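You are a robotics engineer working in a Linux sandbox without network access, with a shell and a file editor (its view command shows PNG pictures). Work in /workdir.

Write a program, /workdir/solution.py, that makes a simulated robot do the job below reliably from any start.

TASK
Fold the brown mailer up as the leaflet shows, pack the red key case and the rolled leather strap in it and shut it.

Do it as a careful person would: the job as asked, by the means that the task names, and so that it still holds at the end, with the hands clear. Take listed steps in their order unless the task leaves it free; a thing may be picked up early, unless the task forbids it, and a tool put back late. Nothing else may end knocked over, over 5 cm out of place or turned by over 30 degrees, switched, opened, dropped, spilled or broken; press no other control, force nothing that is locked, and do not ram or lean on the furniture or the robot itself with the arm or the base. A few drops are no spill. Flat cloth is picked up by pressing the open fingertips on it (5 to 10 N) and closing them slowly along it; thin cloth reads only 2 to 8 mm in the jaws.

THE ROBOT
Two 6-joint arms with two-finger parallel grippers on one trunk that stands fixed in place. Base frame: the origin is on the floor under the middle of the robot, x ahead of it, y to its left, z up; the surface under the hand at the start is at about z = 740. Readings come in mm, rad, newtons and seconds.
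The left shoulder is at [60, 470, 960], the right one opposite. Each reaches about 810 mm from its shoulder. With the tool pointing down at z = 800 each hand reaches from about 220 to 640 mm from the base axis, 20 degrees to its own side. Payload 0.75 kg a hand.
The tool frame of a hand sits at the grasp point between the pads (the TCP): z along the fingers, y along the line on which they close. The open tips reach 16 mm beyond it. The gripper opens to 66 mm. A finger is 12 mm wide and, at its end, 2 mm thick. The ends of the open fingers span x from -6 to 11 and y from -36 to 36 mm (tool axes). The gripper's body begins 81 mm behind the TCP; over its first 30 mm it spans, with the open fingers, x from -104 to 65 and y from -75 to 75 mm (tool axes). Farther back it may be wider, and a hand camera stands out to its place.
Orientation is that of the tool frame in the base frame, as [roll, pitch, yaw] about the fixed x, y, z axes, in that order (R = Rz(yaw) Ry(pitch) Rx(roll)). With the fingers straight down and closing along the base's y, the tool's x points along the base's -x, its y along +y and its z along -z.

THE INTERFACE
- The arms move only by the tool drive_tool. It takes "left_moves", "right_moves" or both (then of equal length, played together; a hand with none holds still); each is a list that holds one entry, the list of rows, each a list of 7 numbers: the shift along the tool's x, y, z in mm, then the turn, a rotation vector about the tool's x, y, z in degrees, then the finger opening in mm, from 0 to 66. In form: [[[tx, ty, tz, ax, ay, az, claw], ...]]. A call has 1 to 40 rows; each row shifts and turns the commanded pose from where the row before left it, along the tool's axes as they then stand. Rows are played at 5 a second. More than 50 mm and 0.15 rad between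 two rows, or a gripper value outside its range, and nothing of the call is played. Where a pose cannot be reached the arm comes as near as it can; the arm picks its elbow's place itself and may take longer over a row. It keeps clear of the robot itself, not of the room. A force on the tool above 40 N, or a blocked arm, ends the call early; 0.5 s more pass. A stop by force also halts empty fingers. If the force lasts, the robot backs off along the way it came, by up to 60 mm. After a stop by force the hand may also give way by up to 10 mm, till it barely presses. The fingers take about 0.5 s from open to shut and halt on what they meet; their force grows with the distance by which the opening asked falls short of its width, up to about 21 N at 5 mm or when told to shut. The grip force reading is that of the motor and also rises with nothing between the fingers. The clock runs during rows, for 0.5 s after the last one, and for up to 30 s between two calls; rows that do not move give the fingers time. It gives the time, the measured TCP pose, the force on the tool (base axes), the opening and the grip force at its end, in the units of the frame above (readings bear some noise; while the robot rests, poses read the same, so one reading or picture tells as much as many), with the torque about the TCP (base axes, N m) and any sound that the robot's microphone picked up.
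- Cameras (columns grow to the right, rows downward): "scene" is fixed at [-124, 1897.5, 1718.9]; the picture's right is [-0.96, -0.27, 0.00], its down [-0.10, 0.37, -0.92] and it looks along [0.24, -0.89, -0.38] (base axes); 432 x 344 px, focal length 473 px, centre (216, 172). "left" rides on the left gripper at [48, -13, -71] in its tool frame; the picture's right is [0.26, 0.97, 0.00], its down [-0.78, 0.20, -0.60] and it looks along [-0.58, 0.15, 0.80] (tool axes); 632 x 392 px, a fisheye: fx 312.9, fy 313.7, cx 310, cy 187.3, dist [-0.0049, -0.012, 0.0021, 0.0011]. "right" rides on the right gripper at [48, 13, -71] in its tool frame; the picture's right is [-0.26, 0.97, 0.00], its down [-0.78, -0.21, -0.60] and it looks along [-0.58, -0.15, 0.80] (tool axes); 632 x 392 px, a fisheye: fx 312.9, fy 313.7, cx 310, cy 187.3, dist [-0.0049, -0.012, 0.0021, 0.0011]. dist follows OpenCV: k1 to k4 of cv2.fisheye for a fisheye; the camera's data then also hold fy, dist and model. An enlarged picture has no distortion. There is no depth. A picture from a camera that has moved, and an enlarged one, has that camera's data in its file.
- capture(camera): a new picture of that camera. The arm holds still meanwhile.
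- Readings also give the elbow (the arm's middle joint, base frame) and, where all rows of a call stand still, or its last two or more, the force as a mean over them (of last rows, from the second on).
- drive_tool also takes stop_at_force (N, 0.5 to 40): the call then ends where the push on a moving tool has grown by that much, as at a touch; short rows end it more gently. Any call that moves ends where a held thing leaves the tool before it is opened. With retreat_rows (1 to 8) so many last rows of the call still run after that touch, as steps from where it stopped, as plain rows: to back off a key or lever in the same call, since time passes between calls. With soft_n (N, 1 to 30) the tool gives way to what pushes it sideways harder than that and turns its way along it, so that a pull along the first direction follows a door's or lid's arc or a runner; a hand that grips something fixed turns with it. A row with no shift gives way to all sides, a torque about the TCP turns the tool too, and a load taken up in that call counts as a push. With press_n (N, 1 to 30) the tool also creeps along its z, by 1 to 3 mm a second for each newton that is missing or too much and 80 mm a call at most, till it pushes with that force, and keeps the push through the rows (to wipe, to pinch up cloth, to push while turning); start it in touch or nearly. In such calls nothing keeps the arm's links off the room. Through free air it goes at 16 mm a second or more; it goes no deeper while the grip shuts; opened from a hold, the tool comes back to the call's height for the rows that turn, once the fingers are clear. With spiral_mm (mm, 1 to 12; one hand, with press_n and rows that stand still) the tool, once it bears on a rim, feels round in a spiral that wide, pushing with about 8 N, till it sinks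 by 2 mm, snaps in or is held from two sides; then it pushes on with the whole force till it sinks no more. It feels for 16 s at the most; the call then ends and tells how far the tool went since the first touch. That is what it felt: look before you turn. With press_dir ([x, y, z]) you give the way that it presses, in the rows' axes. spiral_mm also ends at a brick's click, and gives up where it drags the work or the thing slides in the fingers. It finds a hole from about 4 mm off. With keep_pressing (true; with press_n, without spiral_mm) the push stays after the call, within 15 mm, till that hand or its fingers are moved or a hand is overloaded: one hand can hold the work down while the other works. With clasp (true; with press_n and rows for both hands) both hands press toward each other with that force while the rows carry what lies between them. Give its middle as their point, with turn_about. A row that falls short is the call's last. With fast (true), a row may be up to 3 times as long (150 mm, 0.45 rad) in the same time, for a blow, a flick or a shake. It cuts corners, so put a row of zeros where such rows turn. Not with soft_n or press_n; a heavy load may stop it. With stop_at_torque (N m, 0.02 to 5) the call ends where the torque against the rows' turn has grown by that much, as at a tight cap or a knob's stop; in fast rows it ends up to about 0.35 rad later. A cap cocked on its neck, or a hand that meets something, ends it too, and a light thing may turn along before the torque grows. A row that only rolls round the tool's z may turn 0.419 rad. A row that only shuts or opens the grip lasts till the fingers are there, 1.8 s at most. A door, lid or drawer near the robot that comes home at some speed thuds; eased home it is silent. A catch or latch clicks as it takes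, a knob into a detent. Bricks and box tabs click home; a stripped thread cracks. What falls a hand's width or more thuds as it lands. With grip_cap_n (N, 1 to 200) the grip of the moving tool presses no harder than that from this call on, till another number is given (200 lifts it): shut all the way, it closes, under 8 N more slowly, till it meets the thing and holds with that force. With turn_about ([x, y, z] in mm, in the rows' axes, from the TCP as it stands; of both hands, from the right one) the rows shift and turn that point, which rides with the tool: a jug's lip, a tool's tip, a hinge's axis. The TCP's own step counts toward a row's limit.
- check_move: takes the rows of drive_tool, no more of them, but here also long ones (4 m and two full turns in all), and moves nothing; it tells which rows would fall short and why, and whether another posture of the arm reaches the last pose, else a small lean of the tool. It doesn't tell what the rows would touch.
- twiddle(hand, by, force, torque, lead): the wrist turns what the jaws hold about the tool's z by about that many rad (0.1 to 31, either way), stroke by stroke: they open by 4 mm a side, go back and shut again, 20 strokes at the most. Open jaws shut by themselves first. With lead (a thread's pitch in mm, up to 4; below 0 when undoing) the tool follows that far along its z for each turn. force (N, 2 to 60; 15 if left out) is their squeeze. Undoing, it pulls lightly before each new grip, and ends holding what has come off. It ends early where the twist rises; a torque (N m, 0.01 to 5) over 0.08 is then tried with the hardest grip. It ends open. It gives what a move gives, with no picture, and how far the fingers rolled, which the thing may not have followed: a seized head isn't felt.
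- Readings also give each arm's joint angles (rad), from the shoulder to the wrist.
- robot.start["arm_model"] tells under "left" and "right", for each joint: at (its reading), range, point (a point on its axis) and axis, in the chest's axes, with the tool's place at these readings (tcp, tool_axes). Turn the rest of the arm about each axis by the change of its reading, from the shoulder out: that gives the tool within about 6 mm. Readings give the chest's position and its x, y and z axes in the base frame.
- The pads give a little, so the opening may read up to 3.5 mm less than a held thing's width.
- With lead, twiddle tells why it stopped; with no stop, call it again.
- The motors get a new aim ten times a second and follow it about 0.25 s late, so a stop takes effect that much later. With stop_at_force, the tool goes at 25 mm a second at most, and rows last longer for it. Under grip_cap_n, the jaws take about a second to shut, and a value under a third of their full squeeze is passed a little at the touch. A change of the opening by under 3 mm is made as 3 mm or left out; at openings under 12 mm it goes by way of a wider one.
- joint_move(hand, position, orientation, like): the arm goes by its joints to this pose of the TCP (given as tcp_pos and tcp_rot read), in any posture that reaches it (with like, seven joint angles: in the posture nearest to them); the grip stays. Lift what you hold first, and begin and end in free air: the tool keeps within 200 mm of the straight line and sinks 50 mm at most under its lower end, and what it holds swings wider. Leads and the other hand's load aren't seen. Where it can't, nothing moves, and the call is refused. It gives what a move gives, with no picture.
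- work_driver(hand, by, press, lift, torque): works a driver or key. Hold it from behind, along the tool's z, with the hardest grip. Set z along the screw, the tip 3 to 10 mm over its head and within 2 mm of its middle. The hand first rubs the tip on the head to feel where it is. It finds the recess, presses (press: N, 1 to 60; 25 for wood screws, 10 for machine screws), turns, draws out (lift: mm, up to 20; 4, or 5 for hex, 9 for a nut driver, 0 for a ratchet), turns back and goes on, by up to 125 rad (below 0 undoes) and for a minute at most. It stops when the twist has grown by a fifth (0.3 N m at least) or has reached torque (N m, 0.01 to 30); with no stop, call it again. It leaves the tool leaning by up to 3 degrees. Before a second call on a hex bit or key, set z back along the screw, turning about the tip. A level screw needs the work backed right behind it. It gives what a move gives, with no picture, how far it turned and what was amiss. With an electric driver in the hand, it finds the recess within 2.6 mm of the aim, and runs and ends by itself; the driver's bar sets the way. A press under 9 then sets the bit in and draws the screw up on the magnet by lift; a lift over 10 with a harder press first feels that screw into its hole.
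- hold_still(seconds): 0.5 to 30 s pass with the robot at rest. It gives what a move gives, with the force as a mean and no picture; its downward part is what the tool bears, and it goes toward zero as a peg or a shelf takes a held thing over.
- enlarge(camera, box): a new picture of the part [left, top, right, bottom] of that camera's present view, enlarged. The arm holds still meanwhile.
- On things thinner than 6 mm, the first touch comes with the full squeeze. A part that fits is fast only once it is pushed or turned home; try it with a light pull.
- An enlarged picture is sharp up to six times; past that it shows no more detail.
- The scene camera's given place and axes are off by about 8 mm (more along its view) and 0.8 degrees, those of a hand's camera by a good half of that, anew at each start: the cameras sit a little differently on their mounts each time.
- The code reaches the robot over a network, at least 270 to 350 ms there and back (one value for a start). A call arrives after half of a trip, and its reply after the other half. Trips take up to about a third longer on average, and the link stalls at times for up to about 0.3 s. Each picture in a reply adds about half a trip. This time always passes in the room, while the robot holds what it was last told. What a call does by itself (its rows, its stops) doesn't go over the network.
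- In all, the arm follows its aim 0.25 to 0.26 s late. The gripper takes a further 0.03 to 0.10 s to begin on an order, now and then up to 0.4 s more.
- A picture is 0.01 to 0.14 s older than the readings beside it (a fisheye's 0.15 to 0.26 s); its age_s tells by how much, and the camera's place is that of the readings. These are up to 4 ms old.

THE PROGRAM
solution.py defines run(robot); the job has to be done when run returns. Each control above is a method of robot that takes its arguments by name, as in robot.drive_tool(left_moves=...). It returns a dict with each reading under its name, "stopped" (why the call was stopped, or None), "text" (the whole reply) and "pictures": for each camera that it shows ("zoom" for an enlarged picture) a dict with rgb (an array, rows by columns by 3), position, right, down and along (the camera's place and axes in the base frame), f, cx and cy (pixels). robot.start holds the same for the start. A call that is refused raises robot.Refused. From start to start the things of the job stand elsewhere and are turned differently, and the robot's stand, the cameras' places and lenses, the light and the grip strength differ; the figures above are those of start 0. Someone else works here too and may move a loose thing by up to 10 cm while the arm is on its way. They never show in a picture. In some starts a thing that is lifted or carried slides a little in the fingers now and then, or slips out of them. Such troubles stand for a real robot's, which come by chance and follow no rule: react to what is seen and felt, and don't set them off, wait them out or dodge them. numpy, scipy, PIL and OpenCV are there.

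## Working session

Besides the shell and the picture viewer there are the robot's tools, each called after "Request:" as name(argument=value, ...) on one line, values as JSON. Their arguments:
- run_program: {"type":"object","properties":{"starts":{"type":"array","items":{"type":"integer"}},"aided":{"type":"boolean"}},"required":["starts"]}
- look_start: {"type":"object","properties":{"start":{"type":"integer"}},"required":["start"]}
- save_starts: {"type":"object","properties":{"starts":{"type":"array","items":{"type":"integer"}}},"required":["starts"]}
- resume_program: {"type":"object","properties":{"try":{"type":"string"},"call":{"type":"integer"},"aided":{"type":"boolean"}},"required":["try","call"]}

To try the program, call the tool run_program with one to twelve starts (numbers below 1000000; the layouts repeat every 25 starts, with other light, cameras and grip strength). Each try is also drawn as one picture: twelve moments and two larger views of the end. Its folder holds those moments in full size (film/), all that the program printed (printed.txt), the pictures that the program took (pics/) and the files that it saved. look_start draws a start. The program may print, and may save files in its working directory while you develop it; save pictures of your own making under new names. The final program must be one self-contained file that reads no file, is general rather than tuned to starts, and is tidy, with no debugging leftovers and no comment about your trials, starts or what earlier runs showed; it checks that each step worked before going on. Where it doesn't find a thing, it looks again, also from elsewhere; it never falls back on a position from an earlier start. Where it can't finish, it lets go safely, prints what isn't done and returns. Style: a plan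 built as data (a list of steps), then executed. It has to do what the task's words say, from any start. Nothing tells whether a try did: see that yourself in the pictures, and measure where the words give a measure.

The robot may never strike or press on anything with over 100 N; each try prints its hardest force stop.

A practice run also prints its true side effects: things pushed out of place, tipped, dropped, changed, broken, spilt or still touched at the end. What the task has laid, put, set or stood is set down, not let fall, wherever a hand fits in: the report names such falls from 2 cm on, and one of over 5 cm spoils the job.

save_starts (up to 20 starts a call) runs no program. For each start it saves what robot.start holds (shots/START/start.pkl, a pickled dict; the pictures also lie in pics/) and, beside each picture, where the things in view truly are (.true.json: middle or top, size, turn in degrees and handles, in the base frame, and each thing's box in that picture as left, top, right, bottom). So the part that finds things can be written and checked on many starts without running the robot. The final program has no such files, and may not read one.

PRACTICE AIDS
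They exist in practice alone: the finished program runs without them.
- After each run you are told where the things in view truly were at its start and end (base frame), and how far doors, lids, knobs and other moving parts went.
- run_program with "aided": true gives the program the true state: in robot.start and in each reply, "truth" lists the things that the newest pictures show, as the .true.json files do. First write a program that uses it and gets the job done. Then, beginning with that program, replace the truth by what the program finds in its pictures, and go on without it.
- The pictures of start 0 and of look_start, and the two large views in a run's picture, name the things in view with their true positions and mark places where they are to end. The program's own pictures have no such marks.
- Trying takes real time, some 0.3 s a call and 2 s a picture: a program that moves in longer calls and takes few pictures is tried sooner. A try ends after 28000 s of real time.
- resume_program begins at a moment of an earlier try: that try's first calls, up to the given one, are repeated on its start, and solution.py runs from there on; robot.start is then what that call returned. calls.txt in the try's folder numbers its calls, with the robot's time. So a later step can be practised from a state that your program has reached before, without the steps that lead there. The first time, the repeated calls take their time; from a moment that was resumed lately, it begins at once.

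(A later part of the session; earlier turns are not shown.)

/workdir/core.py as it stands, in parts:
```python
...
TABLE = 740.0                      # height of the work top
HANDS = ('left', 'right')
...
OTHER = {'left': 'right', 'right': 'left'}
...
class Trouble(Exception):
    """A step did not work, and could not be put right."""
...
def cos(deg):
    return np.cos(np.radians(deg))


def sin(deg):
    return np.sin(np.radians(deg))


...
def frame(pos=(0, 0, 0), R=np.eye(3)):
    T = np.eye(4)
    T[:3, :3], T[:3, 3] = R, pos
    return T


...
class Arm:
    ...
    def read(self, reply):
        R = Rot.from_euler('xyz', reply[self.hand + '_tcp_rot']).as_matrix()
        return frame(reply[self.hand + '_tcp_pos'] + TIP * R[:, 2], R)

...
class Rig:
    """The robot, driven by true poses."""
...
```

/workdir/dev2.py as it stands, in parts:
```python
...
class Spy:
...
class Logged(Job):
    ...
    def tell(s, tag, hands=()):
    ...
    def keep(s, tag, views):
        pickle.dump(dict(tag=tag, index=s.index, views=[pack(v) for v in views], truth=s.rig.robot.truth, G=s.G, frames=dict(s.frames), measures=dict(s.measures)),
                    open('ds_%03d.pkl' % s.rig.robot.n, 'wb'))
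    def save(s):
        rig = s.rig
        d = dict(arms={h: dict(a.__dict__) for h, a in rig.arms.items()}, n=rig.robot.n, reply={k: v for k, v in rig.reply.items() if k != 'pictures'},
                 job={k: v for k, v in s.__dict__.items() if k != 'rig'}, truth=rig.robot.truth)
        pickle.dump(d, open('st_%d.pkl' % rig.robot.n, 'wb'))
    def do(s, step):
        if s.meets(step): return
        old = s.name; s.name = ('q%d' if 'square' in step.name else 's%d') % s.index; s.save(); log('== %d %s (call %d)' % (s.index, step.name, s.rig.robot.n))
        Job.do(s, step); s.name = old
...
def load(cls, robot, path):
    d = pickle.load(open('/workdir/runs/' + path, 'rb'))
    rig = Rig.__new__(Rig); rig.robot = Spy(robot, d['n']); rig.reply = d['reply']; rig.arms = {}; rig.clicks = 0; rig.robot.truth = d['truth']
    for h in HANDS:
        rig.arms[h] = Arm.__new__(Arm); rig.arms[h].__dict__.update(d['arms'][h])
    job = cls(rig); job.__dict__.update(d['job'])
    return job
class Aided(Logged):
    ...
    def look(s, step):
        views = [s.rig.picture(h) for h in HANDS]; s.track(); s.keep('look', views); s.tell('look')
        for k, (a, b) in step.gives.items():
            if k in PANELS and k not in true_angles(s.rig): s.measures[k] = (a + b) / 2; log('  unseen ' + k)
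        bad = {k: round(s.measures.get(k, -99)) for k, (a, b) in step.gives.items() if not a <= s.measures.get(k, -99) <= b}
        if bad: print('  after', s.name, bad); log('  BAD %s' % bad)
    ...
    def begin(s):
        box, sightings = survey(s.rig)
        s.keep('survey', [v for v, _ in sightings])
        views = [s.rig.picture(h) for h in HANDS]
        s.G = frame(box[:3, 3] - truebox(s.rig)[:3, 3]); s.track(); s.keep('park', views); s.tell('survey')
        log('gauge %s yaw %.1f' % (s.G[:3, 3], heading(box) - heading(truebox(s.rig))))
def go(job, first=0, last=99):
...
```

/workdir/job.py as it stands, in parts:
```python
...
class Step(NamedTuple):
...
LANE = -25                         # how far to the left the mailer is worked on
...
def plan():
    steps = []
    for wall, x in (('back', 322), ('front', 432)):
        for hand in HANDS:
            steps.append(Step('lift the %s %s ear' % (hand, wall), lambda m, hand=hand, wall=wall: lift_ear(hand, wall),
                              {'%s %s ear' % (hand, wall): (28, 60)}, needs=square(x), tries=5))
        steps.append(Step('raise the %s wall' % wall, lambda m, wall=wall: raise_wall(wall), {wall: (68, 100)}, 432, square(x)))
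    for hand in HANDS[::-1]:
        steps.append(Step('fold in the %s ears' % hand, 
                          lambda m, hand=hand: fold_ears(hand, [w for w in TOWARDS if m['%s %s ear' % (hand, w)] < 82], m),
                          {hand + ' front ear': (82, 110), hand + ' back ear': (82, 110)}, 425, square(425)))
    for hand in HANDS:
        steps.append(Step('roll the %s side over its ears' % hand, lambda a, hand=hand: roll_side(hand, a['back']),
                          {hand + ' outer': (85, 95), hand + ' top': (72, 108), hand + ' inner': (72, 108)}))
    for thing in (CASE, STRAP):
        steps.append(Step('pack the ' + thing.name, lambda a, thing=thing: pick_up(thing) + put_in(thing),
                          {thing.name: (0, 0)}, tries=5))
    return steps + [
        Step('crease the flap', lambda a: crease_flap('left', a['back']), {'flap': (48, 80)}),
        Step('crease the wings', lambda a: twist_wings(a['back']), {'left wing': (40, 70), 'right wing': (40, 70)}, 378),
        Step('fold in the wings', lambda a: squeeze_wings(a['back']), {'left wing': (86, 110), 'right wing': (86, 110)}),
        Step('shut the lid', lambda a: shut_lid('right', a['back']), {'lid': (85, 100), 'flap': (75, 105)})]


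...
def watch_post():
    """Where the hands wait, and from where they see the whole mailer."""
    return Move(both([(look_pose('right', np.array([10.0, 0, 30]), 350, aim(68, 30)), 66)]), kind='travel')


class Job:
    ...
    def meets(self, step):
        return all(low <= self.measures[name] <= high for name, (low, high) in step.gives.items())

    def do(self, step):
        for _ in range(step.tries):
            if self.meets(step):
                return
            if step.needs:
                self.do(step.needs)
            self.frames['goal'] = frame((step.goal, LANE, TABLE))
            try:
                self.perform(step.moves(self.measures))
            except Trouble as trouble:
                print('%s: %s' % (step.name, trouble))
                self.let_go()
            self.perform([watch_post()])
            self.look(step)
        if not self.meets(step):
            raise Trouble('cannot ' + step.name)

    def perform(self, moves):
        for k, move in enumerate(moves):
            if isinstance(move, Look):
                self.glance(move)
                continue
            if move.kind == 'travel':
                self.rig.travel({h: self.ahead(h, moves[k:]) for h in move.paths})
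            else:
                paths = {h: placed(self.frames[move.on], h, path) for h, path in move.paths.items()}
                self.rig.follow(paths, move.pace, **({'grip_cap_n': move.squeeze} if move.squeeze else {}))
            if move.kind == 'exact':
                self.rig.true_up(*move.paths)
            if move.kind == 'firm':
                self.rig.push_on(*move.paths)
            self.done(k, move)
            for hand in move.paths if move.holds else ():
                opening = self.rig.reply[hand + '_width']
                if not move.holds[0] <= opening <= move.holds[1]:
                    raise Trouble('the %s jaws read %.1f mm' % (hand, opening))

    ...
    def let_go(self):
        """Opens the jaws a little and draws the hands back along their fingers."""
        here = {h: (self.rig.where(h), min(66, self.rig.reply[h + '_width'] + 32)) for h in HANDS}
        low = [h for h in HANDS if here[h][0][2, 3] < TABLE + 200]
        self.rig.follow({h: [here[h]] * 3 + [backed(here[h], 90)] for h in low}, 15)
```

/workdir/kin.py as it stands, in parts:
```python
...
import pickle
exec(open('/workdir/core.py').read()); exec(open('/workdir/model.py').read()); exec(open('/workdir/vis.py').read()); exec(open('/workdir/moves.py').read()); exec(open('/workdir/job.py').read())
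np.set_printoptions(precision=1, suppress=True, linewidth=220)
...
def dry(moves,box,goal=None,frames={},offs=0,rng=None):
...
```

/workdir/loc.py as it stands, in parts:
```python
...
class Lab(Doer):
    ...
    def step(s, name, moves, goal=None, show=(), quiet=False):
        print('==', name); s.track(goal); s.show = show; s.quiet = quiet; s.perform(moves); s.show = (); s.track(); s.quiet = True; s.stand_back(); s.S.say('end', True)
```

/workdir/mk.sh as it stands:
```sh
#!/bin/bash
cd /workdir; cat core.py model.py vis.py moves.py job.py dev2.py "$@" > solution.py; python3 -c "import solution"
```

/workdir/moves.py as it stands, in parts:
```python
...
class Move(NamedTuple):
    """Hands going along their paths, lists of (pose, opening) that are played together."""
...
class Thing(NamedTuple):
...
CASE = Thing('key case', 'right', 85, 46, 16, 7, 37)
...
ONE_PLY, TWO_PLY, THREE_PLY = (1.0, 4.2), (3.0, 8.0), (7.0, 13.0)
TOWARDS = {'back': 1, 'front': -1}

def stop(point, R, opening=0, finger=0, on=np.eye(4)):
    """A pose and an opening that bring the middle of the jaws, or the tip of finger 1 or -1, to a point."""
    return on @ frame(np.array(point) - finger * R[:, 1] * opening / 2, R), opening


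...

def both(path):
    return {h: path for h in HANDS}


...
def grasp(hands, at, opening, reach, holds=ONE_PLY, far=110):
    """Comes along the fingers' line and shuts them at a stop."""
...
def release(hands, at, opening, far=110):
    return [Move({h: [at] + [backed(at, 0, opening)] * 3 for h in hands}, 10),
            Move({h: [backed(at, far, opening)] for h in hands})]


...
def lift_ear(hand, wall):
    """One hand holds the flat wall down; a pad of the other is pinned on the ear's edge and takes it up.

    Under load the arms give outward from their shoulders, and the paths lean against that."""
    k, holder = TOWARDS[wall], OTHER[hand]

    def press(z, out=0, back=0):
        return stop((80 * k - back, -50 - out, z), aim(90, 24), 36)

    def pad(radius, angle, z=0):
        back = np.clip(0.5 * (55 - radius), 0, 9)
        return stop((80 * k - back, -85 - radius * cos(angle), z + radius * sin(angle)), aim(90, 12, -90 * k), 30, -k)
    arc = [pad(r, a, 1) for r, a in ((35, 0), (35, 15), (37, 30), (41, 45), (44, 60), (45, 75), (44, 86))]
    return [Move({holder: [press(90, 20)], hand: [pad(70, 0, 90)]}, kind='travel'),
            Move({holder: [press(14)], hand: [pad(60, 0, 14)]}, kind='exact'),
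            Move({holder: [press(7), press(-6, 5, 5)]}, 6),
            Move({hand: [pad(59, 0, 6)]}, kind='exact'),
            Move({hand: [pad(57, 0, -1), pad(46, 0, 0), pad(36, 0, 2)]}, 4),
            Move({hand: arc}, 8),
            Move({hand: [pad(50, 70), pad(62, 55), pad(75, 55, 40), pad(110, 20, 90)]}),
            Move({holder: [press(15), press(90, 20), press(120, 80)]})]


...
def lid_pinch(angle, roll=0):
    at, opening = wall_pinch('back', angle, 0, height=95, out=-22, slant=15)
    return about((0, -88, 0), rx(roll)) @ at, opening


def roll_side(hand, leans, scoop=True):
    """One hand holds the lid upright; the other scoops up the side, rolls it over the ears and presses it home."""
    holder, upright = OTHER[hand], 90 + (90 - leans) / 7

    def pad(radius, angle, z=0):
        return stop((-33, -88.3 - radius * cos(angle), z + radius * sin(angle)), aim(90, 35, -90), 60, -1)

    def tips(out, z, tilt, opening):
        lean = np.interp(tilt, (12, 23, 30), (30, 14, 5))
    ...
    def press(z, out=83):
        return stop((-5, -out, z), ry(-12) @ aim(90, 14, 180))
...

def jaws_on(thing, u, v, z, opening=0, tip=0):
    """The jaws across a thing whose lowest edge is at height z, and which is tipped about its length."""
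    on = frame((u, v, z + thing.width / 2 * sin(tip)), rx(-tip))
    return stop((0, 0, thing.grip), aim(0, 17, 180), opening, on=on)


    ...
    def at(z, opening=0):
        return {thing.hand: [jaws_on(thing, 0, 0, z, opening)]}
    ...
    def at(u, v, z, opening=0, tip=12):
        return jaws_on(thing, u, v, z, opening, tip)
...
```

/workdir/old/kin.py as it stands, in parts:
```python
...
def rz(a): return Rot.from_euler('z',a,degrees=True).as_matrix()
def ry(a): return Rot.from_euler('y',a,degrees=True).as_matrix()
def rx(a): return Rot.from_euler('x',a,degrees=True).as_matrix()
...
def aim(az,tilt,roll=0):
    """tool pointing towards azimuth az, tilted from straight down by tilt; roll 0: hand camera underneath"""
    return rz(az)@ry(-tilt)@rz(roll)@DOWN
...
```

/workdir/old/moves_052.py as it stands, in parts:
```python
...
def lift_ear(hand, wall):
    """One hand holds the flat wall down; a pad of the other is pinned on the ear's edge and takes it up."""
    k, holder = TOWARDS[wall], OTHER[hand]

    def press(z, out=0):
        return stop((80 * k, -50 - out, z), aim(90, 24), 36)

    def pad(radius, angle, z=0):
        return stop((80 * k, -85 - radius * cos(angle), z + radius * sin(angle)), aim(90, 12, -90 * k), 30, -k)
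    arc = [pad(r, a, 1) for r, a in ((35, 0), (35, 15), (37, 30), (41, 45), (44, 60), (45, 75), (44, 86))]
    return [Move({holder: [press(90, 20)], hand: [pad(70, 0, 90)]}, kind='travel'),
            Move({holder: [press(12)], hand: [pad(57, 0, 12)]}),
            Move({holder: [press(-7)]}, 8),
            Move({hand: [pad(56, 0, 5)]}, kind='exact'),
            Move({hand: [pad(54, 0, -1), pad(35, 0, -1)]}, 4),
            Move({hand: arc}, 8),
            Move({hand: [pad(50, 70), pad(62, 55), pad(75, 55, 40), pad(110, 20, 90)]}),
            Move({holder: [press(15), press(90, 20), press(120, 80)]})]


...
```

```bash
cd /workdir && grep -E "^\[[0-9]+ [0-9]+s\] (l 2[12]|r 2[12]|lN|rN|lend|rend)|TEXT|click|stopped" runs/056_start1/log.txt | cut -c1-140 | sed 's/^\[[0-9]* [0-9]*s\]//'
```

```text
 l 21p box(431 -34 2)y1t1 back=90 LfrontE=90 Linner=78 Louter=89 |l e(0 -2 3) F(2 -2 5) w28.5
 l 22p box(430 -31 4)y1t1 LbackE=90 Linner=112 Ltop=68 |l e(-2 0 -2) F(6 -11 -7) w8.1
 lN5 0p Linner=107 |l e(-2 1 -1) F(0 0 -5) w15.2
 lN5 1p box(430 -30 6)y0t1 Linner=102 |l e(-1 -1 0) F(3 -5 -1) w15.2
 lN5 2p box(431 -31 6)y1t1 Linner=111 |l e(-1 0 0) F(4 -7 0) w8.9
 lN5 3p box(434 -34 3)y0t2  |l e(3 -2 8) F(-2 3 10) w8.9
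 lN5 4p Linner=109 Ltop=71 |l e(3 -2 8) F(0 1 9) w9.2
 lN5 5p  |l e(3 -2 9) F(-4 5 9) w9.2
clicks 0
 lN8 0p Linner=108 |l e(2 -1 2) F(4 -7 -6) w15.2
 lN8 1p  |l e(1 -1 2) F(6 -7 -6) w15.2
 lN8 2p box(433 -33 4)y0t2 Linner=109 |l e(0 -1 3) F(6 -11 0) w8.5
 lN8 3p box(435 -36 3)y0t2 Louter=90 |l e(3 -4 16) F(-8 11 19) w8.5
 lN8 4p box(436 -38 4)y0t2  |l e(5 -6 24) F(-9 9 22) w8.5
 lN8 5p box(438 -40 4)y0t2 Linner=106 Ltop=74 |l e(8 -8 29) F(-9 10 25) w8.9
clicks 0
 lN12 0p box(434 -35 4)y0t2  |l e(0 -1 1) F(2 -3 -7) w14.8
 lN12 1p  |l e(0 -1 0) F(2 -2 -6) w14.4
 lN12 2p box(434 -34 4)y0t2 Linner=107 Ltop=73 |l e(-1 -1 1) F(6 -11 0) w8.5
 lN12 3p box(435 -36 4)y0t2  |l e(2 -4 14) F(-4 4 16) w8.5
 lN12 4p box(436 -37 4)y0t2  |l e(4 -5 22) F(-10 11 23) w8.5
 lN12 5p box(439 -40 4)y0t2 Linner=105 Ltop=75 |l e(7 -8 28) F(-9 10 25) w8.5
clicks 0
 lend 0p box(435 -36 4)y0t2  |l e(1 -2 6) F(4 -6 -4) w14.4
 lend 1p  |l e(1 -3 5) F(2 -2 5) w25.5
 lend 2p  |l e(-1 0 1) F(7 -10 -3) w25.5
 lend 3t  |l e(0 -1 1) F(8 -9 -2) w0.0
 lend 4e  |l e(0 0 -1) F(0 -2 3) w0.0
 lend 5p box(438 -39 4)y0t3 Linner=101 Ltop=79 |l e(4 -3 14) F(-2 1 16) w0.0
 lend 6p box(436 -37 5)y0t3  |l e(1 1 1) F(9 -8 -3) w0.0
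 lend 7p box(435 -35 0)y1t0 lid=0 |r e(3 0 -1) F(-7 -2 4) w40.0
 lend 8p  |r e(5 -1 -1) F(9 2 -7) w40.0
 lend 9t  |l e(1 0 2) F(5 -6 -3) w65.9 |r e(2 1 3) F(8 4 -1) w65.9
 r 21p box(435 -33 4)y1t2 RbackE=90 RfrontE=89 Rinner=65 Rtop=94 |r e(0 -1 2) F(1 3 4) w28.5
 r 22p box(435 -34 4)y1t2 Rinner=110 Rtop=70 |r e(-1 -2 -1) F(5 7 -6) w8.1
 rN5 0p front=82 |r e(-2 -3 -2) F(-2 -3 -3) w15.2
 rN5 1p box(436 -34 4)y1t2  |r e(-1 -2 -1) F(0 0 -6) w15.2
 rN5 2p back=89 Rinner=111 Rtop=69 |r e(0 -3 0) F(6 8 0) w8.9
 rN5 3p box(438 -31 4)y2t2 Rinner=106 Rtop=74 |r e(4 0 12) F(-4 -3 18) w8.5
  TEXT 361 ['heard: click, click']
 rN5 4p box(440 -30 4)y2t2 Rinner=101 Rtop=80 |r e(6 1 19) F(-9 -9 25) w8.9
 rN5 5p box(440 -30 4)y2t3 front=87 Rinner=98 Rtop=83 |r e(4 1 8) F(-1 -1 8) w9.2
clicks 2
 rend 0p box(438 -33 5)y2t2  |r e(1 -2 1) F(3 4 -7) w15.2
 rend 1p  |r e(1 -1 2) F(0 3 4) w26.3
 rend 2p  |r e(0 -2 2) F(7 7 -3) w26.3
 rend 3t box(437 -33 5)y2t3  |r e(-2 -2 0) F(8 6 -2) w0.0
 rend 4e  |r e(0 0 -1) F(-6 -6 2) w0.0
 rend 5p  |r e(1 3 6) F(0 1 8) w0.0
 rend 6p box(435 -35 5)y2t3  |r e(1 0 2) F(8 6 -2) w0.0
 rend 7p box(435 -35 0)y2t0  |l e(-1 -2 0) F(-8 4 5) w40.0
 rend 8p  |l e(0 1 0) F(8 -4 -7) w40.0
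 rend 9t lid=1 |l e(-2 0 0) F(6 -6 -1) w65.9 |r e(-1 0 2) F(7 5 -1) w65.9
```

```bash
cd /workdir && python3 - <<'E'
s=open('moves.py').read()
s=s.replace('''def both(path):''','''def bearing(at, depth):
    """A stop at which the hand presses down; under that load the arm gives outward from its shoulder."""
    return frame(depth * np.array([-0.3, -0.3, -1])) @ at[0], at[1]


def both(path):''')
a=s.index('def roll_side'); b=s.index('def jaws_on')
s=s[:a]+'''def roll_side(hand, leans, curl):
    """One hand holds the lid upright; the other scoops up the side, rolls it over the ears and draws its tabs in.

    `curl` is how far the side's three creases are bent already, all together."""
    holder, upright = OTHER[hand], 90 + (90 - leans) / 7

    def pad(radius, angle, z=0):
        return stop((-33, -88.3 - radius * cos(angle), z + radius * sin(angle)), aim(90, 35, -90), 60, -1)

    def tips(out, z, tilt, opening):
        lean = np.interp(tilt, (12, 23, 30), (30, 14, 5))
        return stop((8, -out, z), rx(tilt) @ ry(-lean) @ aim(90, 0, -90), opening, 1)
    moves = grasp([holder], lid_pinch(leans), 50, 78) + [Move({holder: [lid_pinch(upright)]}, 10, 'firm')]
    if curl < 25:
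        lift = [pad(r, a, 2) for r, a in ((118, 15), (114, 30), (110, 45), (108, 60), (108, 72), (108, 85))]
        moves += [Move({hand: [pad(150, 0, 90)]}, kind='travel'),
                  Move({holder: [lid_pinch(upright, 5)]}),
                  Move({hand: [pad(145, 0, 5)]}, kind='exact'),
                  Move({hand: [pad(121, 0, 4)]}, 8),
                  Move({hand: [pad(120, 4, 4)], holder: [lid_pinch(upright)]}, 8),
                  Move({hand: lift}, 12),
                  Move({hand: [pad(112, 65), pad(120, 45), pad(150, 30), pad(165, 30)]})]
    if curl < 125:
        moves += [Move({hand: [tips(225, 120, 40, 30)]}, kind='travel'),
                  Move({hand: [tips(215, 66, 45, 30), tips(190, 62, 50, 36)]}, kind='exact'),
                  Move({hand: [tips(154, 92, 52, 44), tips(119, 109, 48, 50), tips(90, 113, 42, 54)]}, 12),
                  Move({hand: [tips(69, 110, 36, 56), tips(52, 97, 30, 58)]}, 7)]
    else:
        moves += [Move({hand: [tips(130, 140, 40, 66)]}, kind='travel'),
                  Move({hand: [tips(115, 82, 45, 66)]}, kind='exact'),
                  Move({hand: [tips(88, 80, 45, 66), tips(48, 84, 40, 64)]}, 7)]
    over = [(42, 79, 23, 59), (39, 60, 12, 54), (44.5, 41, 4, 46), (54, 28, 0, 36.5), (62, 20, 0, 28.5)]
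    pinched = tips(85, 44, 0, 0)
    moves += [*[Move({hand: [tips(*at)]}, 7) for at in over],
              Move({hand: [tips(85, 23, 0, 0)] + [tips(85, 26, 0, 0)] * 3}),
              Move({hand: [tips(77.5, 26, 0, 15)] * 2}),
              Move({hand: [tips(77.5, 44, 0, 15)] * 2}, 8),
              Move({hand: [pinched] * 6}, holds=THREE_PLY, squeeze=12),
              Move({hand: [bearing(pinched, 27)]}, 4),
              *[Move({hand: [bearing(pinched, 27)] * 2}, squeeze=force) for force in (8, 6.5, 5, 4, 3)],
              Move({hand: [tips(76, 20, 0, 18)] * 3, }, squeeze=FULL),
              Move({hand: [tips(72, 22, 0, 26), tips(72, 100, 0, 26), tips(115, 130, 0, 26)]})]
    return moves + release([holder], lid_pinch(89), 40)


def press_side(hand):
    """Shut fingertips press on the inner edge of a rolled side, so that its tabs click into the floor."""
    def tips(z, out=82):
        return stop((-4, -out, z), ry(-14) @ aim(90, -7, 180))
    return [Move({hand: [tips(130, 130)]}, kind='travel'),
            Move({hand: [tips(80)]}, kind='exact'),
            Move({hand: [tips(69), bearing(tips(69), 20), bearing(tips(69), 20)]}, 5),
            Move({hand: [tips(69), tips(85)]}, 8),
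            Move({hand: [tips(130, 130)]})]


'''+s[b:]
s=s.replace("[tips(76, 20, 0, 18)] * 3, }","[tips(76, 20, 0, 18)] * 3}")
s=s.replace("TOWARDS = {","FULL = 200                         # no limit on the grip's force\nTOWARDS = {")
s=s.replace('''    def press(z, out=0, back=0):
        return stop((80 * k - back, -50 - out, z), aim(90, 24), 36)''','''    def press(z, out=0):
        return stop((80 * k, -50 - out, z), aim(90, 24), 36)''').replace("press(-6, 5, 5)","bearing(press(7), 13)")
s=s.replace('''takes it up.

    Under load the arms give outward from their shoulders, and the paths lean against that."""''','takes it up."""')
open('moves.py','w').write(s)
s=open('job.py').read()
a=s.index("        steps.append(Step('roll"); b=s.index("    for thing in (CASE")
s=s[:a]+'''        side = [hand + ' ' + panel for panel in ('outer', 'top', 'inner')]
        roll = Step('roll the %s side over its ears' % hand,
                    lambda m, hand=hand, side=side: roll_side(hand, m['back'], sum(m[panel] for panel in side)),
                    {side[0]: (84, 96), side[1]: (62, 110), side[2]: (70, 118)}, tries=4)
        steps += [roll, Step('press the %s side home' % hand, lambda m, hand=hand: press_side(hand),
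                             {hand + ' presses': (1, 9), hand + ' clicks': (2, 9)}, needs=roll)]
'''+s[b:]
open('job.py','w').write(s)
E
cat > k3.py <<'E'
exec(open('kin.py').read())
F=lambda x,y=-25,a=0: frame((x,y,740),rz(a))
for h in HANDS: print(dry(press_side(h),F(430))[0],dry(roll_side(h,78,160),F(430))[0])
E
python3 k3.py; grep -n "^== " runs/055_start1/log.txt | tail -5; grep -E "s8 0t" runs/055_start1/log.txt | cut -c1-80;  sed -n '305,312p' runs/055_start1/calls.txt | cut -c1-100
```

```text
margin 21@2l pitch 63@2l step 4@1l margin 15@2r pitch 28@8l step 7@8l
margin 21@2r pitch 56@2r step 3@1r margin 12@2l pitch 22@9r step 8@9r
92:== 5 lay the blank square (call 150)
114:== 6 fold in the right ears (call 182)
138:== 7 fold in the left ears (call 209)
155:== 7 lay the blank square (call 225)
185:== 8 roll the left side over its ears (call 269)
[270 597s] s8 0t  |r e(1 -2 0) F(-9 0 4) w50.0
[308 680s] s8 0t  |l e(2 0 1) F(6 -6 -2) w65.9 |r e(2 1 1) F(7 3 -1) w65.9
[311 684s] s8 0t  |r e(2 -2 0) F(-7 -1 3) w50.0
[334 734s] s8 0t front=81 |l e(1 0 8) F(6 -6 -1) w65.5 |r e(6 -7 -1) F(7 3 -1) w
[337 739s] s8 0t  |r e(4 -13 -5) F(-8 -1 4) w50.0
[371 805s] s8 0t box(430 -68 0)y-18t0 Rwing=1 |l e(5 2 7) F(7 -6 -2) w65.9 |r e(
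305 669.0 s drive_tool
306 671.0 s drive_tool
307 673.0 s drive_tool
308 679.5 s drive_tool
309 679.8 s capture
310 680.3 s capture
311 684.2 s drive_tool
312 685.7 s drive_tool
```

```bash
cd /workdir && python3 - <<'E'
s=open('job.py').read()
s=s.replace("""{hand + ' presses': (1, 9), hand + ' clicks': (2, 9)}, needs=roll)]""","""{'clicks': (2 + 2 * HANDS.index(hand), 99)}, needs=roll)]""")
a=s.index('    def do(self, step)'); b=s.index('    def perform')
s=s[:a]+'''    def do(self, step):
        for _ in range(step.tries):
            if step.needs and not self.meets(step.needs):
                self.do(step.needs)
            self.frames['goal'] = frame((step.goal, LANE, TABLE))
            try:
                self.perform(step.moves(self.measures))
            except Trouble as trouble:
                print('%s: %s' % (step.name, trouble))
                self.let_go()
            self.perform([watch_post()])
            self.measures['clicks'] = self.rig.clicks
            self.look(step)
            if self.meets(step):
                return
        raise Trouble('cannot ' + step.name)

'''+s[b:]
s=s.replace("for h in low}, 15)","for h in low}, 15, grip_cap_n=FULL)").replace("        low = [h for h in HANDS if here[h][0][2, 3] < TABLE + 200]\n","        low = [h for h in HANDS if here[h][0][2, 3] < TABLE + 200]\n        if not low:\n            return\n")
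open('job.py','w').write(s)
s=open('dev2.py').read()
s=s.replace("        if s.meets(step): return\n","").replace("s.keep('look', views); s.tell('look')","s.keep('look', views); s.tell('look'); s.save()")
s=s.replace("n=rig.robot.n, reply","n=rig.robot.n, clicks=rig.clicks, reply").replace("rig.clicks = 0;","rig.clicks = d.get('clicks', 0);")
open('dev2.py','w').write(s)
E
cat > r1.py <<'E'
def run(robot):
    job = Aided(Rig(Spy(robot))); job.begin(); go(job)
E
./mk.sh r1.py
```

```text
(no output)
```

Request:
run_program(starts=[0,17,2], aided=true)

```text
start 0: the program ran to its end; ended at 753 s after 347 calls; force stops 0; side effects: none; picture: runs/057_start0/film.png
truly, at the start (base frame, mm): brown mailer middle [321.0, -48.0, 741.0], turned -89.0 degrees; red key case middle [351.0, -379.0, 748.0], turned 94.0 degrees; brown mailer inside top [325.0, -48.0, 743.0], turned -89.0 degrees; rolled leather strap middle [370.0, 283.0, 751.0], turned -90.0 degrees; brown mailer right inner wall middle [324.0, -237.0, 741.0], turned to 0.0 degrees (shut 90.0, open 0.0); brown mailer right wall top middle [323.0, -203.0, 741.0], turned to 0.0 degrees (shut 90.0, open 0.0); brown mailer right back ear middle [407.0, -155.0, 741.0], turned to 0.0 degrees (shut 90.0, open 0.0); brown mailer left front ear middle [234.0, 59.0, 741.0], turned to -0.0 degrees (shut 90.0, open 0.0); brown mailer left wall top middle [318.0, 107.0, 741.0], turned to 0.0 degrees (shut 90.0, open 0.0); brown mailer left outer wall middle [318.0, 72.0, 741.0], turned to -0.0 degrees (shut 90.0, open 0.0); brown mailer left inner wall middle [317.0, 141.0, 741.0], turned to 0.0 degrees (shut 90.0, open 0.0); brown mailer right outer wall middle [323.0, -168.0, 741.0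], turned to -0.0 degrees (shut 90.0, open 0.0); brown mailer right lid wing middle [492.0, -145.0, 741.0], turned to 0.0 degrees (shut 90.0, open 0.0); brown mailer left back ear middle [403.0, 62.0, 741.0], turned to 0.0 degrees (shut 90.0, open 0.0); brown mailer front wall middle [235.0, -50.0, 741.0], turned to 0.0 degrees (shut 90.0, open 0.0); brown mailer right front ear middle [238.0, -158.0, 741.0], turned to -0.0 degrees (shut 90.0, open 0.0)
truly, at the end (base frame, mm): brown mailer middle [422.0, -18.0, 741.0], turned -97.0 degrees; red key case middle [351.0, -379.0, 748.0], turned 94.0 degrees; brown mailer inside top [426.0, -18.0, 743.0], turned -97.0 degrees; rolled leather strap middle [370.0, 283.0, 751.0], turned -90.0 degrees; brown mailer left wall top middle [437.0, 109.0, 794.0], turned to 45.0 degrees (shut 90.0, open 0.0); brown mailer left inner wall middle [433.0, 79.0, 806.0], turned to 67.5 degrees (shut 90.0, open 0.0); brown mailer left front ear middle [397.0, 72.0, 775.0], turned to 87.7 degrees (shut 90.0, open 0.0); brown mailer left lid wing middle [508.0, 73.0, 855.0], turned to 0.0 degrees (shut 90.0, open 0.0); brown mailer right front ear middle [378.0, -97.0, 775.0], turned to 93.1 degrees (shut 90.0, open 0.0); brown mailer left outer wall middle [435.0, 90.0, 766.0], turned to 51.3 degrees (shut 90.0, open 0.0); brown mailer right lid wing middle [485.0, -126.0, 855.0], turned to -0.3 degrees (shut 90.0, open 0.0); brown mailer right inner wall middle [401.0, -206.0, 743.0], turned to 0.3 degrees (shut 90.0, open 0.0); brown mailer right wall top middle [405.0, -172.0, 742.0], turned to 0.4 degrees (shut 90.0, open 0.0); brown mailer left back ear middle [468.0, 63.0, 776.0], turned to 89.5 degrees (shut 90.0, open 0.0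); brown mailer right outer wall middle [409.0, -137.0, 742.0], turned to 0.6 degrees (shut 90.0, open 0.0); brown mailer right back ear middle [449.0, -105.0, 776.0], turned to 93.3 degrees (shut 90.0, open 0.0)
truly, parts that move: brown mailer right inner wall turns from 90 (shut) to 0 (open) degrees: 0 at the start, 0 to 0.3 on the way, 0.3 at the end; brown mailer right wall top turns from 90 (shut) to 0 (open) degrees: 0 at the start, 0 to 0.4 on the way, 0.4 at the end; brown mailer right back ear turns from 90 (shut) to 0 (open) degrees: 0 at the start, -36.2 to 172 on the way, 93.3 at the end; brown mailer left front ear turns from 90 (shut) to 0 (open) degrees: -0 at the start, -37.6 to 172 on the way, 87.7 at the end; brown mailer left wall top turns from 90 (shut) to 0 (open) degrees: 0 at the start, 0 to 81.3 on the way, 45 at the end; brown mailer left outer wall turns from 90 (shut) to 0 (open) degrees: -0 at the start, -0.1 to 90.5 on the way, 51.3 at the end; brown mailer left inner wall turns from 90 (shut) to 0 (open) degrees: 0 at the start, 0 to 114 on the way, 67.5 at the end; brown mailer right outer wall turns from 90 (shut) to 0 (open) degrees: -0 at the start, -0 to 4.9 on the way, 0.6 at the end
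  after s8 {'left outer': 51, 'left top': 45, 'left inner': 66}
  after s8 {'left outer': 51, 'left top': 45, 'left inner': 67}
  after s8 {'left outer': 51, 'left top': 45, 'left inner': 68}
  after s8 {'left outer': 51, 'left top': 45, 'left inner': 68}
GAVE UP at 8 cannot roll the left side over its ears

start 17: the program ran to its end; ended at 777 s after 370 calls; force stops 0; side effects: none; picture: runs/057_start17/film.png
truly, at the start (base frame, mm): brown mailer middle [402.0, -122.0, 741.0], turned -109.0 degrees; red key case middle [422.0, -403.0, 748.0], turned -108.0 degrees; brown mailer inside top [406.0, -124.0, 743.0], turned -109.0 degrees; rolled leather strap middle [420.0, 283.0, 751.0], turned -90.0 degrees; brown mailer right back ear middle [446.0, -252.0, 741.0], turned to 0.0 degrees (shut 90.0, open 0.0); brown mailer right wall top middle [352.0, -269.0, 741.0], turned to 0.0 degrees (shut 90.0, open 0.0); brown mailer right inner wall middle [341.0, -301.0, 741.0], turned to 0.0 degrees (shut 90.0, open 0.0); brown mailer right outer wall middle [363.0, -236.0, 741.0], turned to -0.0 degrees (shut 90.0, open 0.0); brown mailer right lid wing middle [530.0, -272.0, 741.0], turned to 0.0 degrees (shut 90.0, open 0.0); brown mailer right front ear middle [287.0, -198.0, 741.0], turned to -0.0 degrees (shut 90.0, open 0.0); brown mailer back wall middle [483.0, -150.0, 741.0], turned to -0.0 degrees (shut 90.0, open 0.0); brown mailer left front ear middle [358.0, 8.0, 741.0], turned to -0.0 degrees (shut 90.0, open 0.0); brown mailer lid middle [563.0, -177.0, 741.0], turned to -0.0 degrees (shut 90.0, open 0.0); brown mailer front wall middle [322.0, -94.0, 741.0], turned to 0.0 degrees (shut 90.0, open 0.0); brown mailer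 left outer wall middle [441.0, -9.0, 741.0], turned to -0.0 degrees (shut 90.0, open 0.0); brown mailer left wall top middle [453.0, 24.0, 741.0], turned to 0.0 degrees (shut 90.0, open 0.0)
truly, at the end (base frame, mm): brown mailer middle [426.0, -19.0, 741.0], turned -90.0 degrees; red key case middle [422.0, -403.0, 748.0], turned -108.0 degrees; brown mailer inside top [430.0, -19.0, 743.0], turned -90.0 degrees; rolled leather strap middle [420.0, 283.0, 751.0], turned -90.0 degrees; brown mailer left wall top middle [426.0, 109.0, 794.0], turned to 43.2 degrees (shut 90.0, open 0.0); brown mailer left inner wall middle [426.0, 79.0, 806.0], turned to 69.0 degrees (shut 90.0, open 0.0); brown mailer right front ear middle [390.0, -102.0, 775.0], turned to 92.9 degrees (shut 90.0, open 0.0); brown mailer left front ear middle [391.0, 67.0, 775.0], turned to 87.6 degrees (shut 90.0, open 0.0); brown mailer right lid wing middle [501.0, -119.0, 855.0], turned to 0.7 degrees (shut 90.0, open 0.0); brown mailer left lid wing middle [502.0, 81.0, 855.0], turned to 0.5 degrees (shut 90.0, open 0.0); brown mailer left outer wall middle [426.0, 90.0, 766.0], turned to 51.3 degrees (shut 90.0, open 0.0); brown mailer right inner wall middle [425.0, -208.0, 743.0], turned to 0.0 degrees (shut 90.0, open 0.0); brown mailer right wall top middle [425.0, -173.0, 742.0], turned to 0.0 degrees (shut 90.0, open 0.0); brown mailer right outer wall middle [425.0, -139.0, 742.0], turned to 0.7 degrees (shut 90.0, open 0.0); brown mailer right back ear middle [462.0, -102.0, 776.0], turned to 93.4 degrees (shut 90.0, open 0.0); brown mailer left back ear middle [463.0, 66.0, 776.0], turned to 89.5 degrees (shut 90.0, open 0.0)
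truly, parts that move: brown mailer right back ear turns from 90 (shut) to 0 (open) degrees: 0 at the start, -37.3 to 172 on the way, 93.4 at the end; brown mailer right wall top turns from 90 (shut) to 0 (open) degrees: 0 at the start, 0 to 0 on the way, 0 at the end; brown mailer right inner wall turns from 90 (shut) to 0 (open) degrees: 0 at the start, 0 to 0 on the way, 0 at the end; brown mailer right outer wall turns from 90 (shut) to 0 (open) degrees: -0 at the start, -0.1 to 5.1 on the way, 0.7 at the end; brown mailer right lid wing turns from 90 (shut) to 0 (open) degrees: 0 at the start, -0.2 to 1 on the way, 0.7 at the end; brown mailer right front ear turns from 90 (shut) to 0 (open) degrees: -0 at the start, -37.2 to 172 on the way, 92.9 at the end; brown mailer back wall turns from 90 (shut) to 0 (open) degrees: -0 at the start, -0 to 149.8 on the way, 78.6 at the end; brown mailer left front ear turns from 90 (shut) to 0 (open) degrees: -0 at the start, -36.7 to 172 on the way, 87.6 at the end
fold in the left ears: the left jaws read 43.0 mm
  let go at s7 195
  after s7 {'left front ear': 0, 'left back ear': 69}
  after s8 {'left outer': 51, 'left top': 43, 'left inner': 67}
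  after s8 {'left outer': 51, 'left top': 43, 'left inner': 68}
  after s8 {'left outer': 51, 'left top': 43, 'left inner': 69}
  after s8 {'left outer': 51, 'left top': 43, 'left inner': 69}
GAVE UP at 8 cannot roll the left side over its ears

start 2: the program ran to its end; ended at 625 s after 284 calls; force stops 0; side effects: none; picture: runs/057_start2/film.png
truly, at the start (base frame, mm): brown mailer middle [348.0, -114.0, 741.0], turned -110.0 degrees; red key case middle [342.0, -438.0, 748.0], turned 87.0 degrees; brown mailer inside top [352.0, -115.0, 743.0], turned -110.0 degrees; rolled leather strap middle [370.0, 283.0, 751.0], turned -90.0 degrees; brown mailer right inner wall middle [282.0, -291.0, 741.0], turned to 0.0 degrees (shut 90.0, open 0.0); brown mailer right wall top middle [294.0, -259.0, 741.0], turned to 0.0 degrees (shut 90.0, open 0.0); brown mailer right back ear middle [389.0, -245.0, 741.0], turned to 0.0 degrees (shut 90.0, open 0.0); brown mailer right outer wall middle [306.0, -226.0, 741.0], turned to -0.0 degrees (shut 90.0, open 0.0); brown mailer right lid wing middle [472.0, -267.0, 741.0], turned to 0.0 degrees (shut 90.0, open 0.0); brown mailer right front ear middle [231.0, -187.0, 741.0], turned to -0.0 degrees (shut 90.0, open 0.0); brown mailer left wall top middle [402.0, 31.0, 741.0], turned to 0.0 degrees (shut 90.0, open 0.0); brown mailer left inner wall middle [414.0, 63.0, 741.0], turned to 0.0 degrees (shut 90.0, open 0.0); brown mailer left front ear middle [307.0, 17.0, 741.0], turned to -0.0 degrees (shut 90.0, open 0.0); brown mailer left outer wall middle [390.0, -2.0, 741.0], turned to -0.0 degrees (shut 90.0, open 0.0); brown mailer back wall middle [428.0, -144.0, 741.0], turned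 to -0.0 degrees (shut 90.0, open 0.0); brown mailer lid middle [507.0, -173.0, 741.0], turned to -0.0 degrees (shut 90.0, open 0.0)
truly, at the end (base frame, mm): brown mailer middle [435.0, -35.0, 741.0], turned -91.0 degrees; red key case middle [342.0, -438.0, 748.0], turned 87.0 degrees; brown mailer inside top [439.0, -35.0, 743.0], turned -91.0 degrees; rolled leather strap middle [370.0, 283.0, 751.0], turned -90.0 degrees; brown mailer left wall top middle [437.0, 51.0, 806.0], turned to 69.8 degrees (shut 90.0, open 0.0); brown mailer left lid wing middle [507.0, 64.0, 856.0], turned to 0.1 degrees (shut 90.0, open 0.0); brown mailer right lid wing middle [502.0, -137.0, 856.0], turned to 0.1 degrees (shut 90.0, open 0.0); brown mailer left front ear middle [402.0, 51.0, 775.0], turned to 89.4 degrees (shut 90.0, open 0.0); brown mailer right front ear middle [398.0, -117.0, 775.0], turned to 95.0 degrees (shut 90.0, open 0.0); brown mailer left outer wall middle [437.0, 54.0, 773.0], turned to 89.6 degrees (shut 90.0, open 0.0); brown mailer left inner wall middle [436.0, 45.0, 776.0], turned to 106.4 degrees (shut 90.0, open 0.0); brown mailer right inner wall middle [430.0, -224.0, 742.0], turned to -0.1 degrees (shut 90.0, open 0.0); brown mailer right wall top middle [431.0, -190.0, 742.0], turned to 0.0 degrees (shut 90.0, open 0.0); brown mailer right outer wall middle [432.0, -155.0, 742.0], turned to 0.1 degrees (shut 90.0, open 0.0); brown mailer left back ear middle [471.0, 49.0, 775.0], turned to 89.4 degrees (shut 90.0, open 0.0); brown mailer right back ear middle [467.0, -119.0, 775.0], turned to 92.8 degrees (shut 90.0, open 0.0)
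truly, parts that move: brown mailer right inner wall turns from 90 (shut) to 0 (open) degrees: 0 at the start, -0.1 to 0 on the way, -0.1 at the end; brown mailer right wall top turns from 90 (shut) to 0 (open) degrees: 0 at the start, 0 to 0.1 on the way, 0 at the end; brown mailer right back ear turns from 90 (shut) to 0 (open) degrees: 0 at the start, -37.6 to 172 on the way, 92.8 at the end; brown mailer right outer wall turns from 90 (shut) to 0 (open) degrees: -0 at the start, -0.1 to 4.8 on the way, 0.1 at the end; brown mailer right lid wing turns from 90 (shut) to 0 (open) degrees: 0 at the start, 0 to 0.1 on the way, 0.1 at the end; brown mailer right front ear turns from 90 (shut) to 0 (open) degrees: -0 at the start, -36.9 to 172 on the way, 95 at the end; brown mailer left wall top turns from 90 (shut) to 0 (open) degrees: 0 at the start, 0 to 84.1 on the way, 69.8 at the end; brown mailer left inner wall turns from 90 (shut) to 0 (open) degrees: 0 at the start, 0 to 111.5 on the way, 106.4 at the end
  after s9 {'clicks': 0}
  after s9 {'clicks': 0}
  after s9 {'clicks': 0}
GAVE UP at 9 cannot press the left side home
```

```bash
cd /workdir && S() { cut -c1-140 | sed 's/^\[[0-9]* [0-9]*s\]//'; }; grep -A36 "== 8" runs/057_start0/log.txt | tail -20 | S; echo; grep -A43 "== 8" runs/057_start2/log.txt | tail -24 | S; echo; grep -A36 "== 8" runs/057_start17/log.txt | tail -17 | head -12 | S;  grep -A12 "== 7" runs/057_start17/log.txt | tail -5 | S
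```

```text
 s8 16p Ltop=67 |l e(3 1 3) F(1 0 4) w59.7
 s8 17p box(424 -32 2)y-3t2 front=81 LfrontE=95 Linner=26 Ltop=79 |l e(2 1 4) F(-5 8 5) w54.0
 s8 18p box(424 -34 3)y-3t1 Linner=46 Ltop=81 |l e(2 0 4) F(-4 7 4) w46.1
 s8 19p Linner=67 |l e(1 -1 4) F(-5 8 5) w36.7
 s8 20p box(425 -35 3)y-3t2 LfrontE=92 Linner=81 |l e(1 -1 3) F(1 -2 4) w27.0
 s8 21p box(423 -33 4)y-3t1 LbackE=90 LfrontE=90 Linner=111 Ltop=69 |l e(-2 2 -2) F(4 -4 -6) w8.5
 s8 22p box(423 -31 3)y-3t1 Linner=105 |l e(-2 1 -2) F(3 -7 -5) w15.0
 s8 23p box(421 -29 11)y-3t4 lid=5 |l e(-3 1 -5) F(5 -5 -7) w15.0
 s8 24p box(422 -30 11)y-3t4 Linner=111 |l e(-2 3 -4) F(3 -4 0) w8.7
 s8 25p box(420 -32 4)y-2t2 lid=2 |l e(2 -5 10) F(2 -5 12) w8.6
 s8 26p  |l e(2 -6 10) F(2 -3 13) w8.6
 s8 27p  |l e(2 -6 10) F(2 -3 13) w8.6
 s8 28p  |l e(2 -6 10) F(2 -3 12) w8.6
 s8 29p  |l e(2 -6 10) F(2 -3 12) w8.6
 s8 30p  |l e(2 -6 10) F(2 -2 12) w8.6
 s8 31p box(423 -31 4)y-3t2 Linner=103 |l e(-3 -1 -1) F(-6 9 4) w17.9
 s8 32p box(425 -27 7)y-3t4 back=89 front=77 LfrontE=88 Linner=66 Louter=52 Ltop=45 |l e(-2 0 0) F(7 -9 -4) w25.9
 s8 33p box(420 -28 0)y-2t0 back=79 front=81 |r e(3 -2 1) F(-5 -3 3) w40.0
 s8 34p  |r e(2 -2 -1) F(7 1 -6) w40.0
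 s8 0t  |l e(-2 -1 2) F(6 -6 0) w65.9 |r e(1 1 3) F(7 5 0) w66.0

 s8 19p box(436 -37 3)y-1t1 LfrontE=93 Linner=64 |l e(2 -1 4) F(-4 6 4) w36.1
 s8 20p box(435 -36 3)y-1t1 back=91 front=83 LfrontE=91 Linner=76 Ltop=84 |l e(0 0 1) F(1 -3 4) w28.5
 s8 21p box(433 -34 4)y-1t1 LbackE=90 LfrontE=90 Linner=112 Ltop=68 |l e(-2 3 -3) F(6 -10 -6) w8.4
 s8 22p box(433 -33 4)y-1t2 Linner=106 |l e(-2 2 -2) F(3 -6 -6) w15.6
 s8 23p box(433 -32 5)y-2t1 Linner=102 Louter=89 |l e(-3 3 -4) F(1 -4 -1) w15.6
 s8 24p box(436 -33 6)y-2t1 Linner=111 |l e(-1 3 -1) F(6 -8 -6) w8.4
 s8 25p box(435 -36 4)y-2t2  |l e(8 -7 20) F(0 -1 22) w8.4
 s8 26p  |l e(8 -7 20) F(0 -1 21) w8.4
 s8 27p  |l e(8 -8 20) F(0 -1 21) w8.4
 s8 28p  |l e(8 -8 20) F(1 -1 21) w8.4
 s8 29p Ltop=70 |l e(8 -8 20) F(1 -1 20) w8.4
 s8 30p  |l e(8 -8 20) F(1 -1 20) w8.4
 s8 31p box(434 -35 4)y-2t2 Linner=107 |l e(1 1 -1) F(-5 8 2) w18.2
 s8 32p front=81 |l e(0 2 -1) F(7 -10 -3) w26.2
 s8 33p box(435 -35 0)y-1t0  |r e(1 0 0) F(-4 -1 3) w39.9
 s8 34p  |r e(-1 -1 0) F(8 2 -6) w39.9
 s8 0t  |l e(0 1 1) F(8 -6 -2) w66.1 |r e(-2 0 1) F(7 4 -1) w65.7
 look 
== 9 press the left side home (call 256)
 s9 0t  |l e(0 -1 0) F(-7 9 -2) w0.0
 s9 1e box(436 -35 0)y-2t0  |l e(0 -1 1) F(2 -1 -5) w0.0
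 s9 2p back=82 |l e(6 -6 20) F(6 -8 10) w0.0
 s9 3p box(435 -35 0)y-2t0  |l e(0 -2 3) F(3 -4 -5) w0.0
 s9 4p  |l e(1 0 3) F(10 -12 -2) w0.0

 s8 19p box(429 -25 3)y0t1 LfrontE=94 Linner=69 Ltop=78 |l e(-1 -3 4) F(-5 8 4) w36.1
 s8 20p box(430 -25 3)y0t1 back=91 front=82 LbackE=92 LfrontE=90 Linner=84 Louter=89 |l e(-1 -2 1) F(0 -1 4) w27.8
 s8 21p box(428 -22 5)y0t1 LbackE=90 Linner=111 Ltop=69 |l e(-2 0 -3) F(5 -7 -8) w8.2
 s8 22p box(429 -21 4)y-1t1 Linner=106 Ltop=67 |l e(-2 -1 -1) F(6 -11 -5) w15.4
 s8 23p box(427 -20 10)y-1t3 Linner=108 lid=5 |l e(-2 0 -3) F(5 -8 -9) w13.2
 s8 24p box(430 -21 9)y0t1 Linner=112 lid=3 |l e(-1 1 -1) F(6 -8 0) w8.5
 s8 25p box(427 -23 4)y0t2  |l e(4 -8 16) F(-2 -1 18) w8.4
 s8 26p box(428 -23 4)y0t2  |l e(4 -8 16) F(1 -2 16) w8.4
 s8 27p  |l e(4 -8 16) F(1 -1 16) w8.4
 s8 28p  |l e(4 -8 16) F(0 -1 17) w8.4
 s8 29p  |l e(4 -8 16) F(0 -1 16) w8.4
 s8 30p  |l e(4 -8 16) F(0 0 15) w8.4
 s7 7p  |l e(-1 1 0) F(-8 4 4) w0.0
 s7 8f box(431 -28 1)y-1t0 back=90 LbackE=121 |l e(8 7 -1) F(8 -3 -1) w45.1
 s7 9p box(432 -29 1)y-4t0 back=89 LbackE=123 |l e(-5 -5 0) F(-6 0 4) w43.0
 s7 10p  |l e(-8 -8 0) F(-8 0 5) w43.0
  LET GO
```

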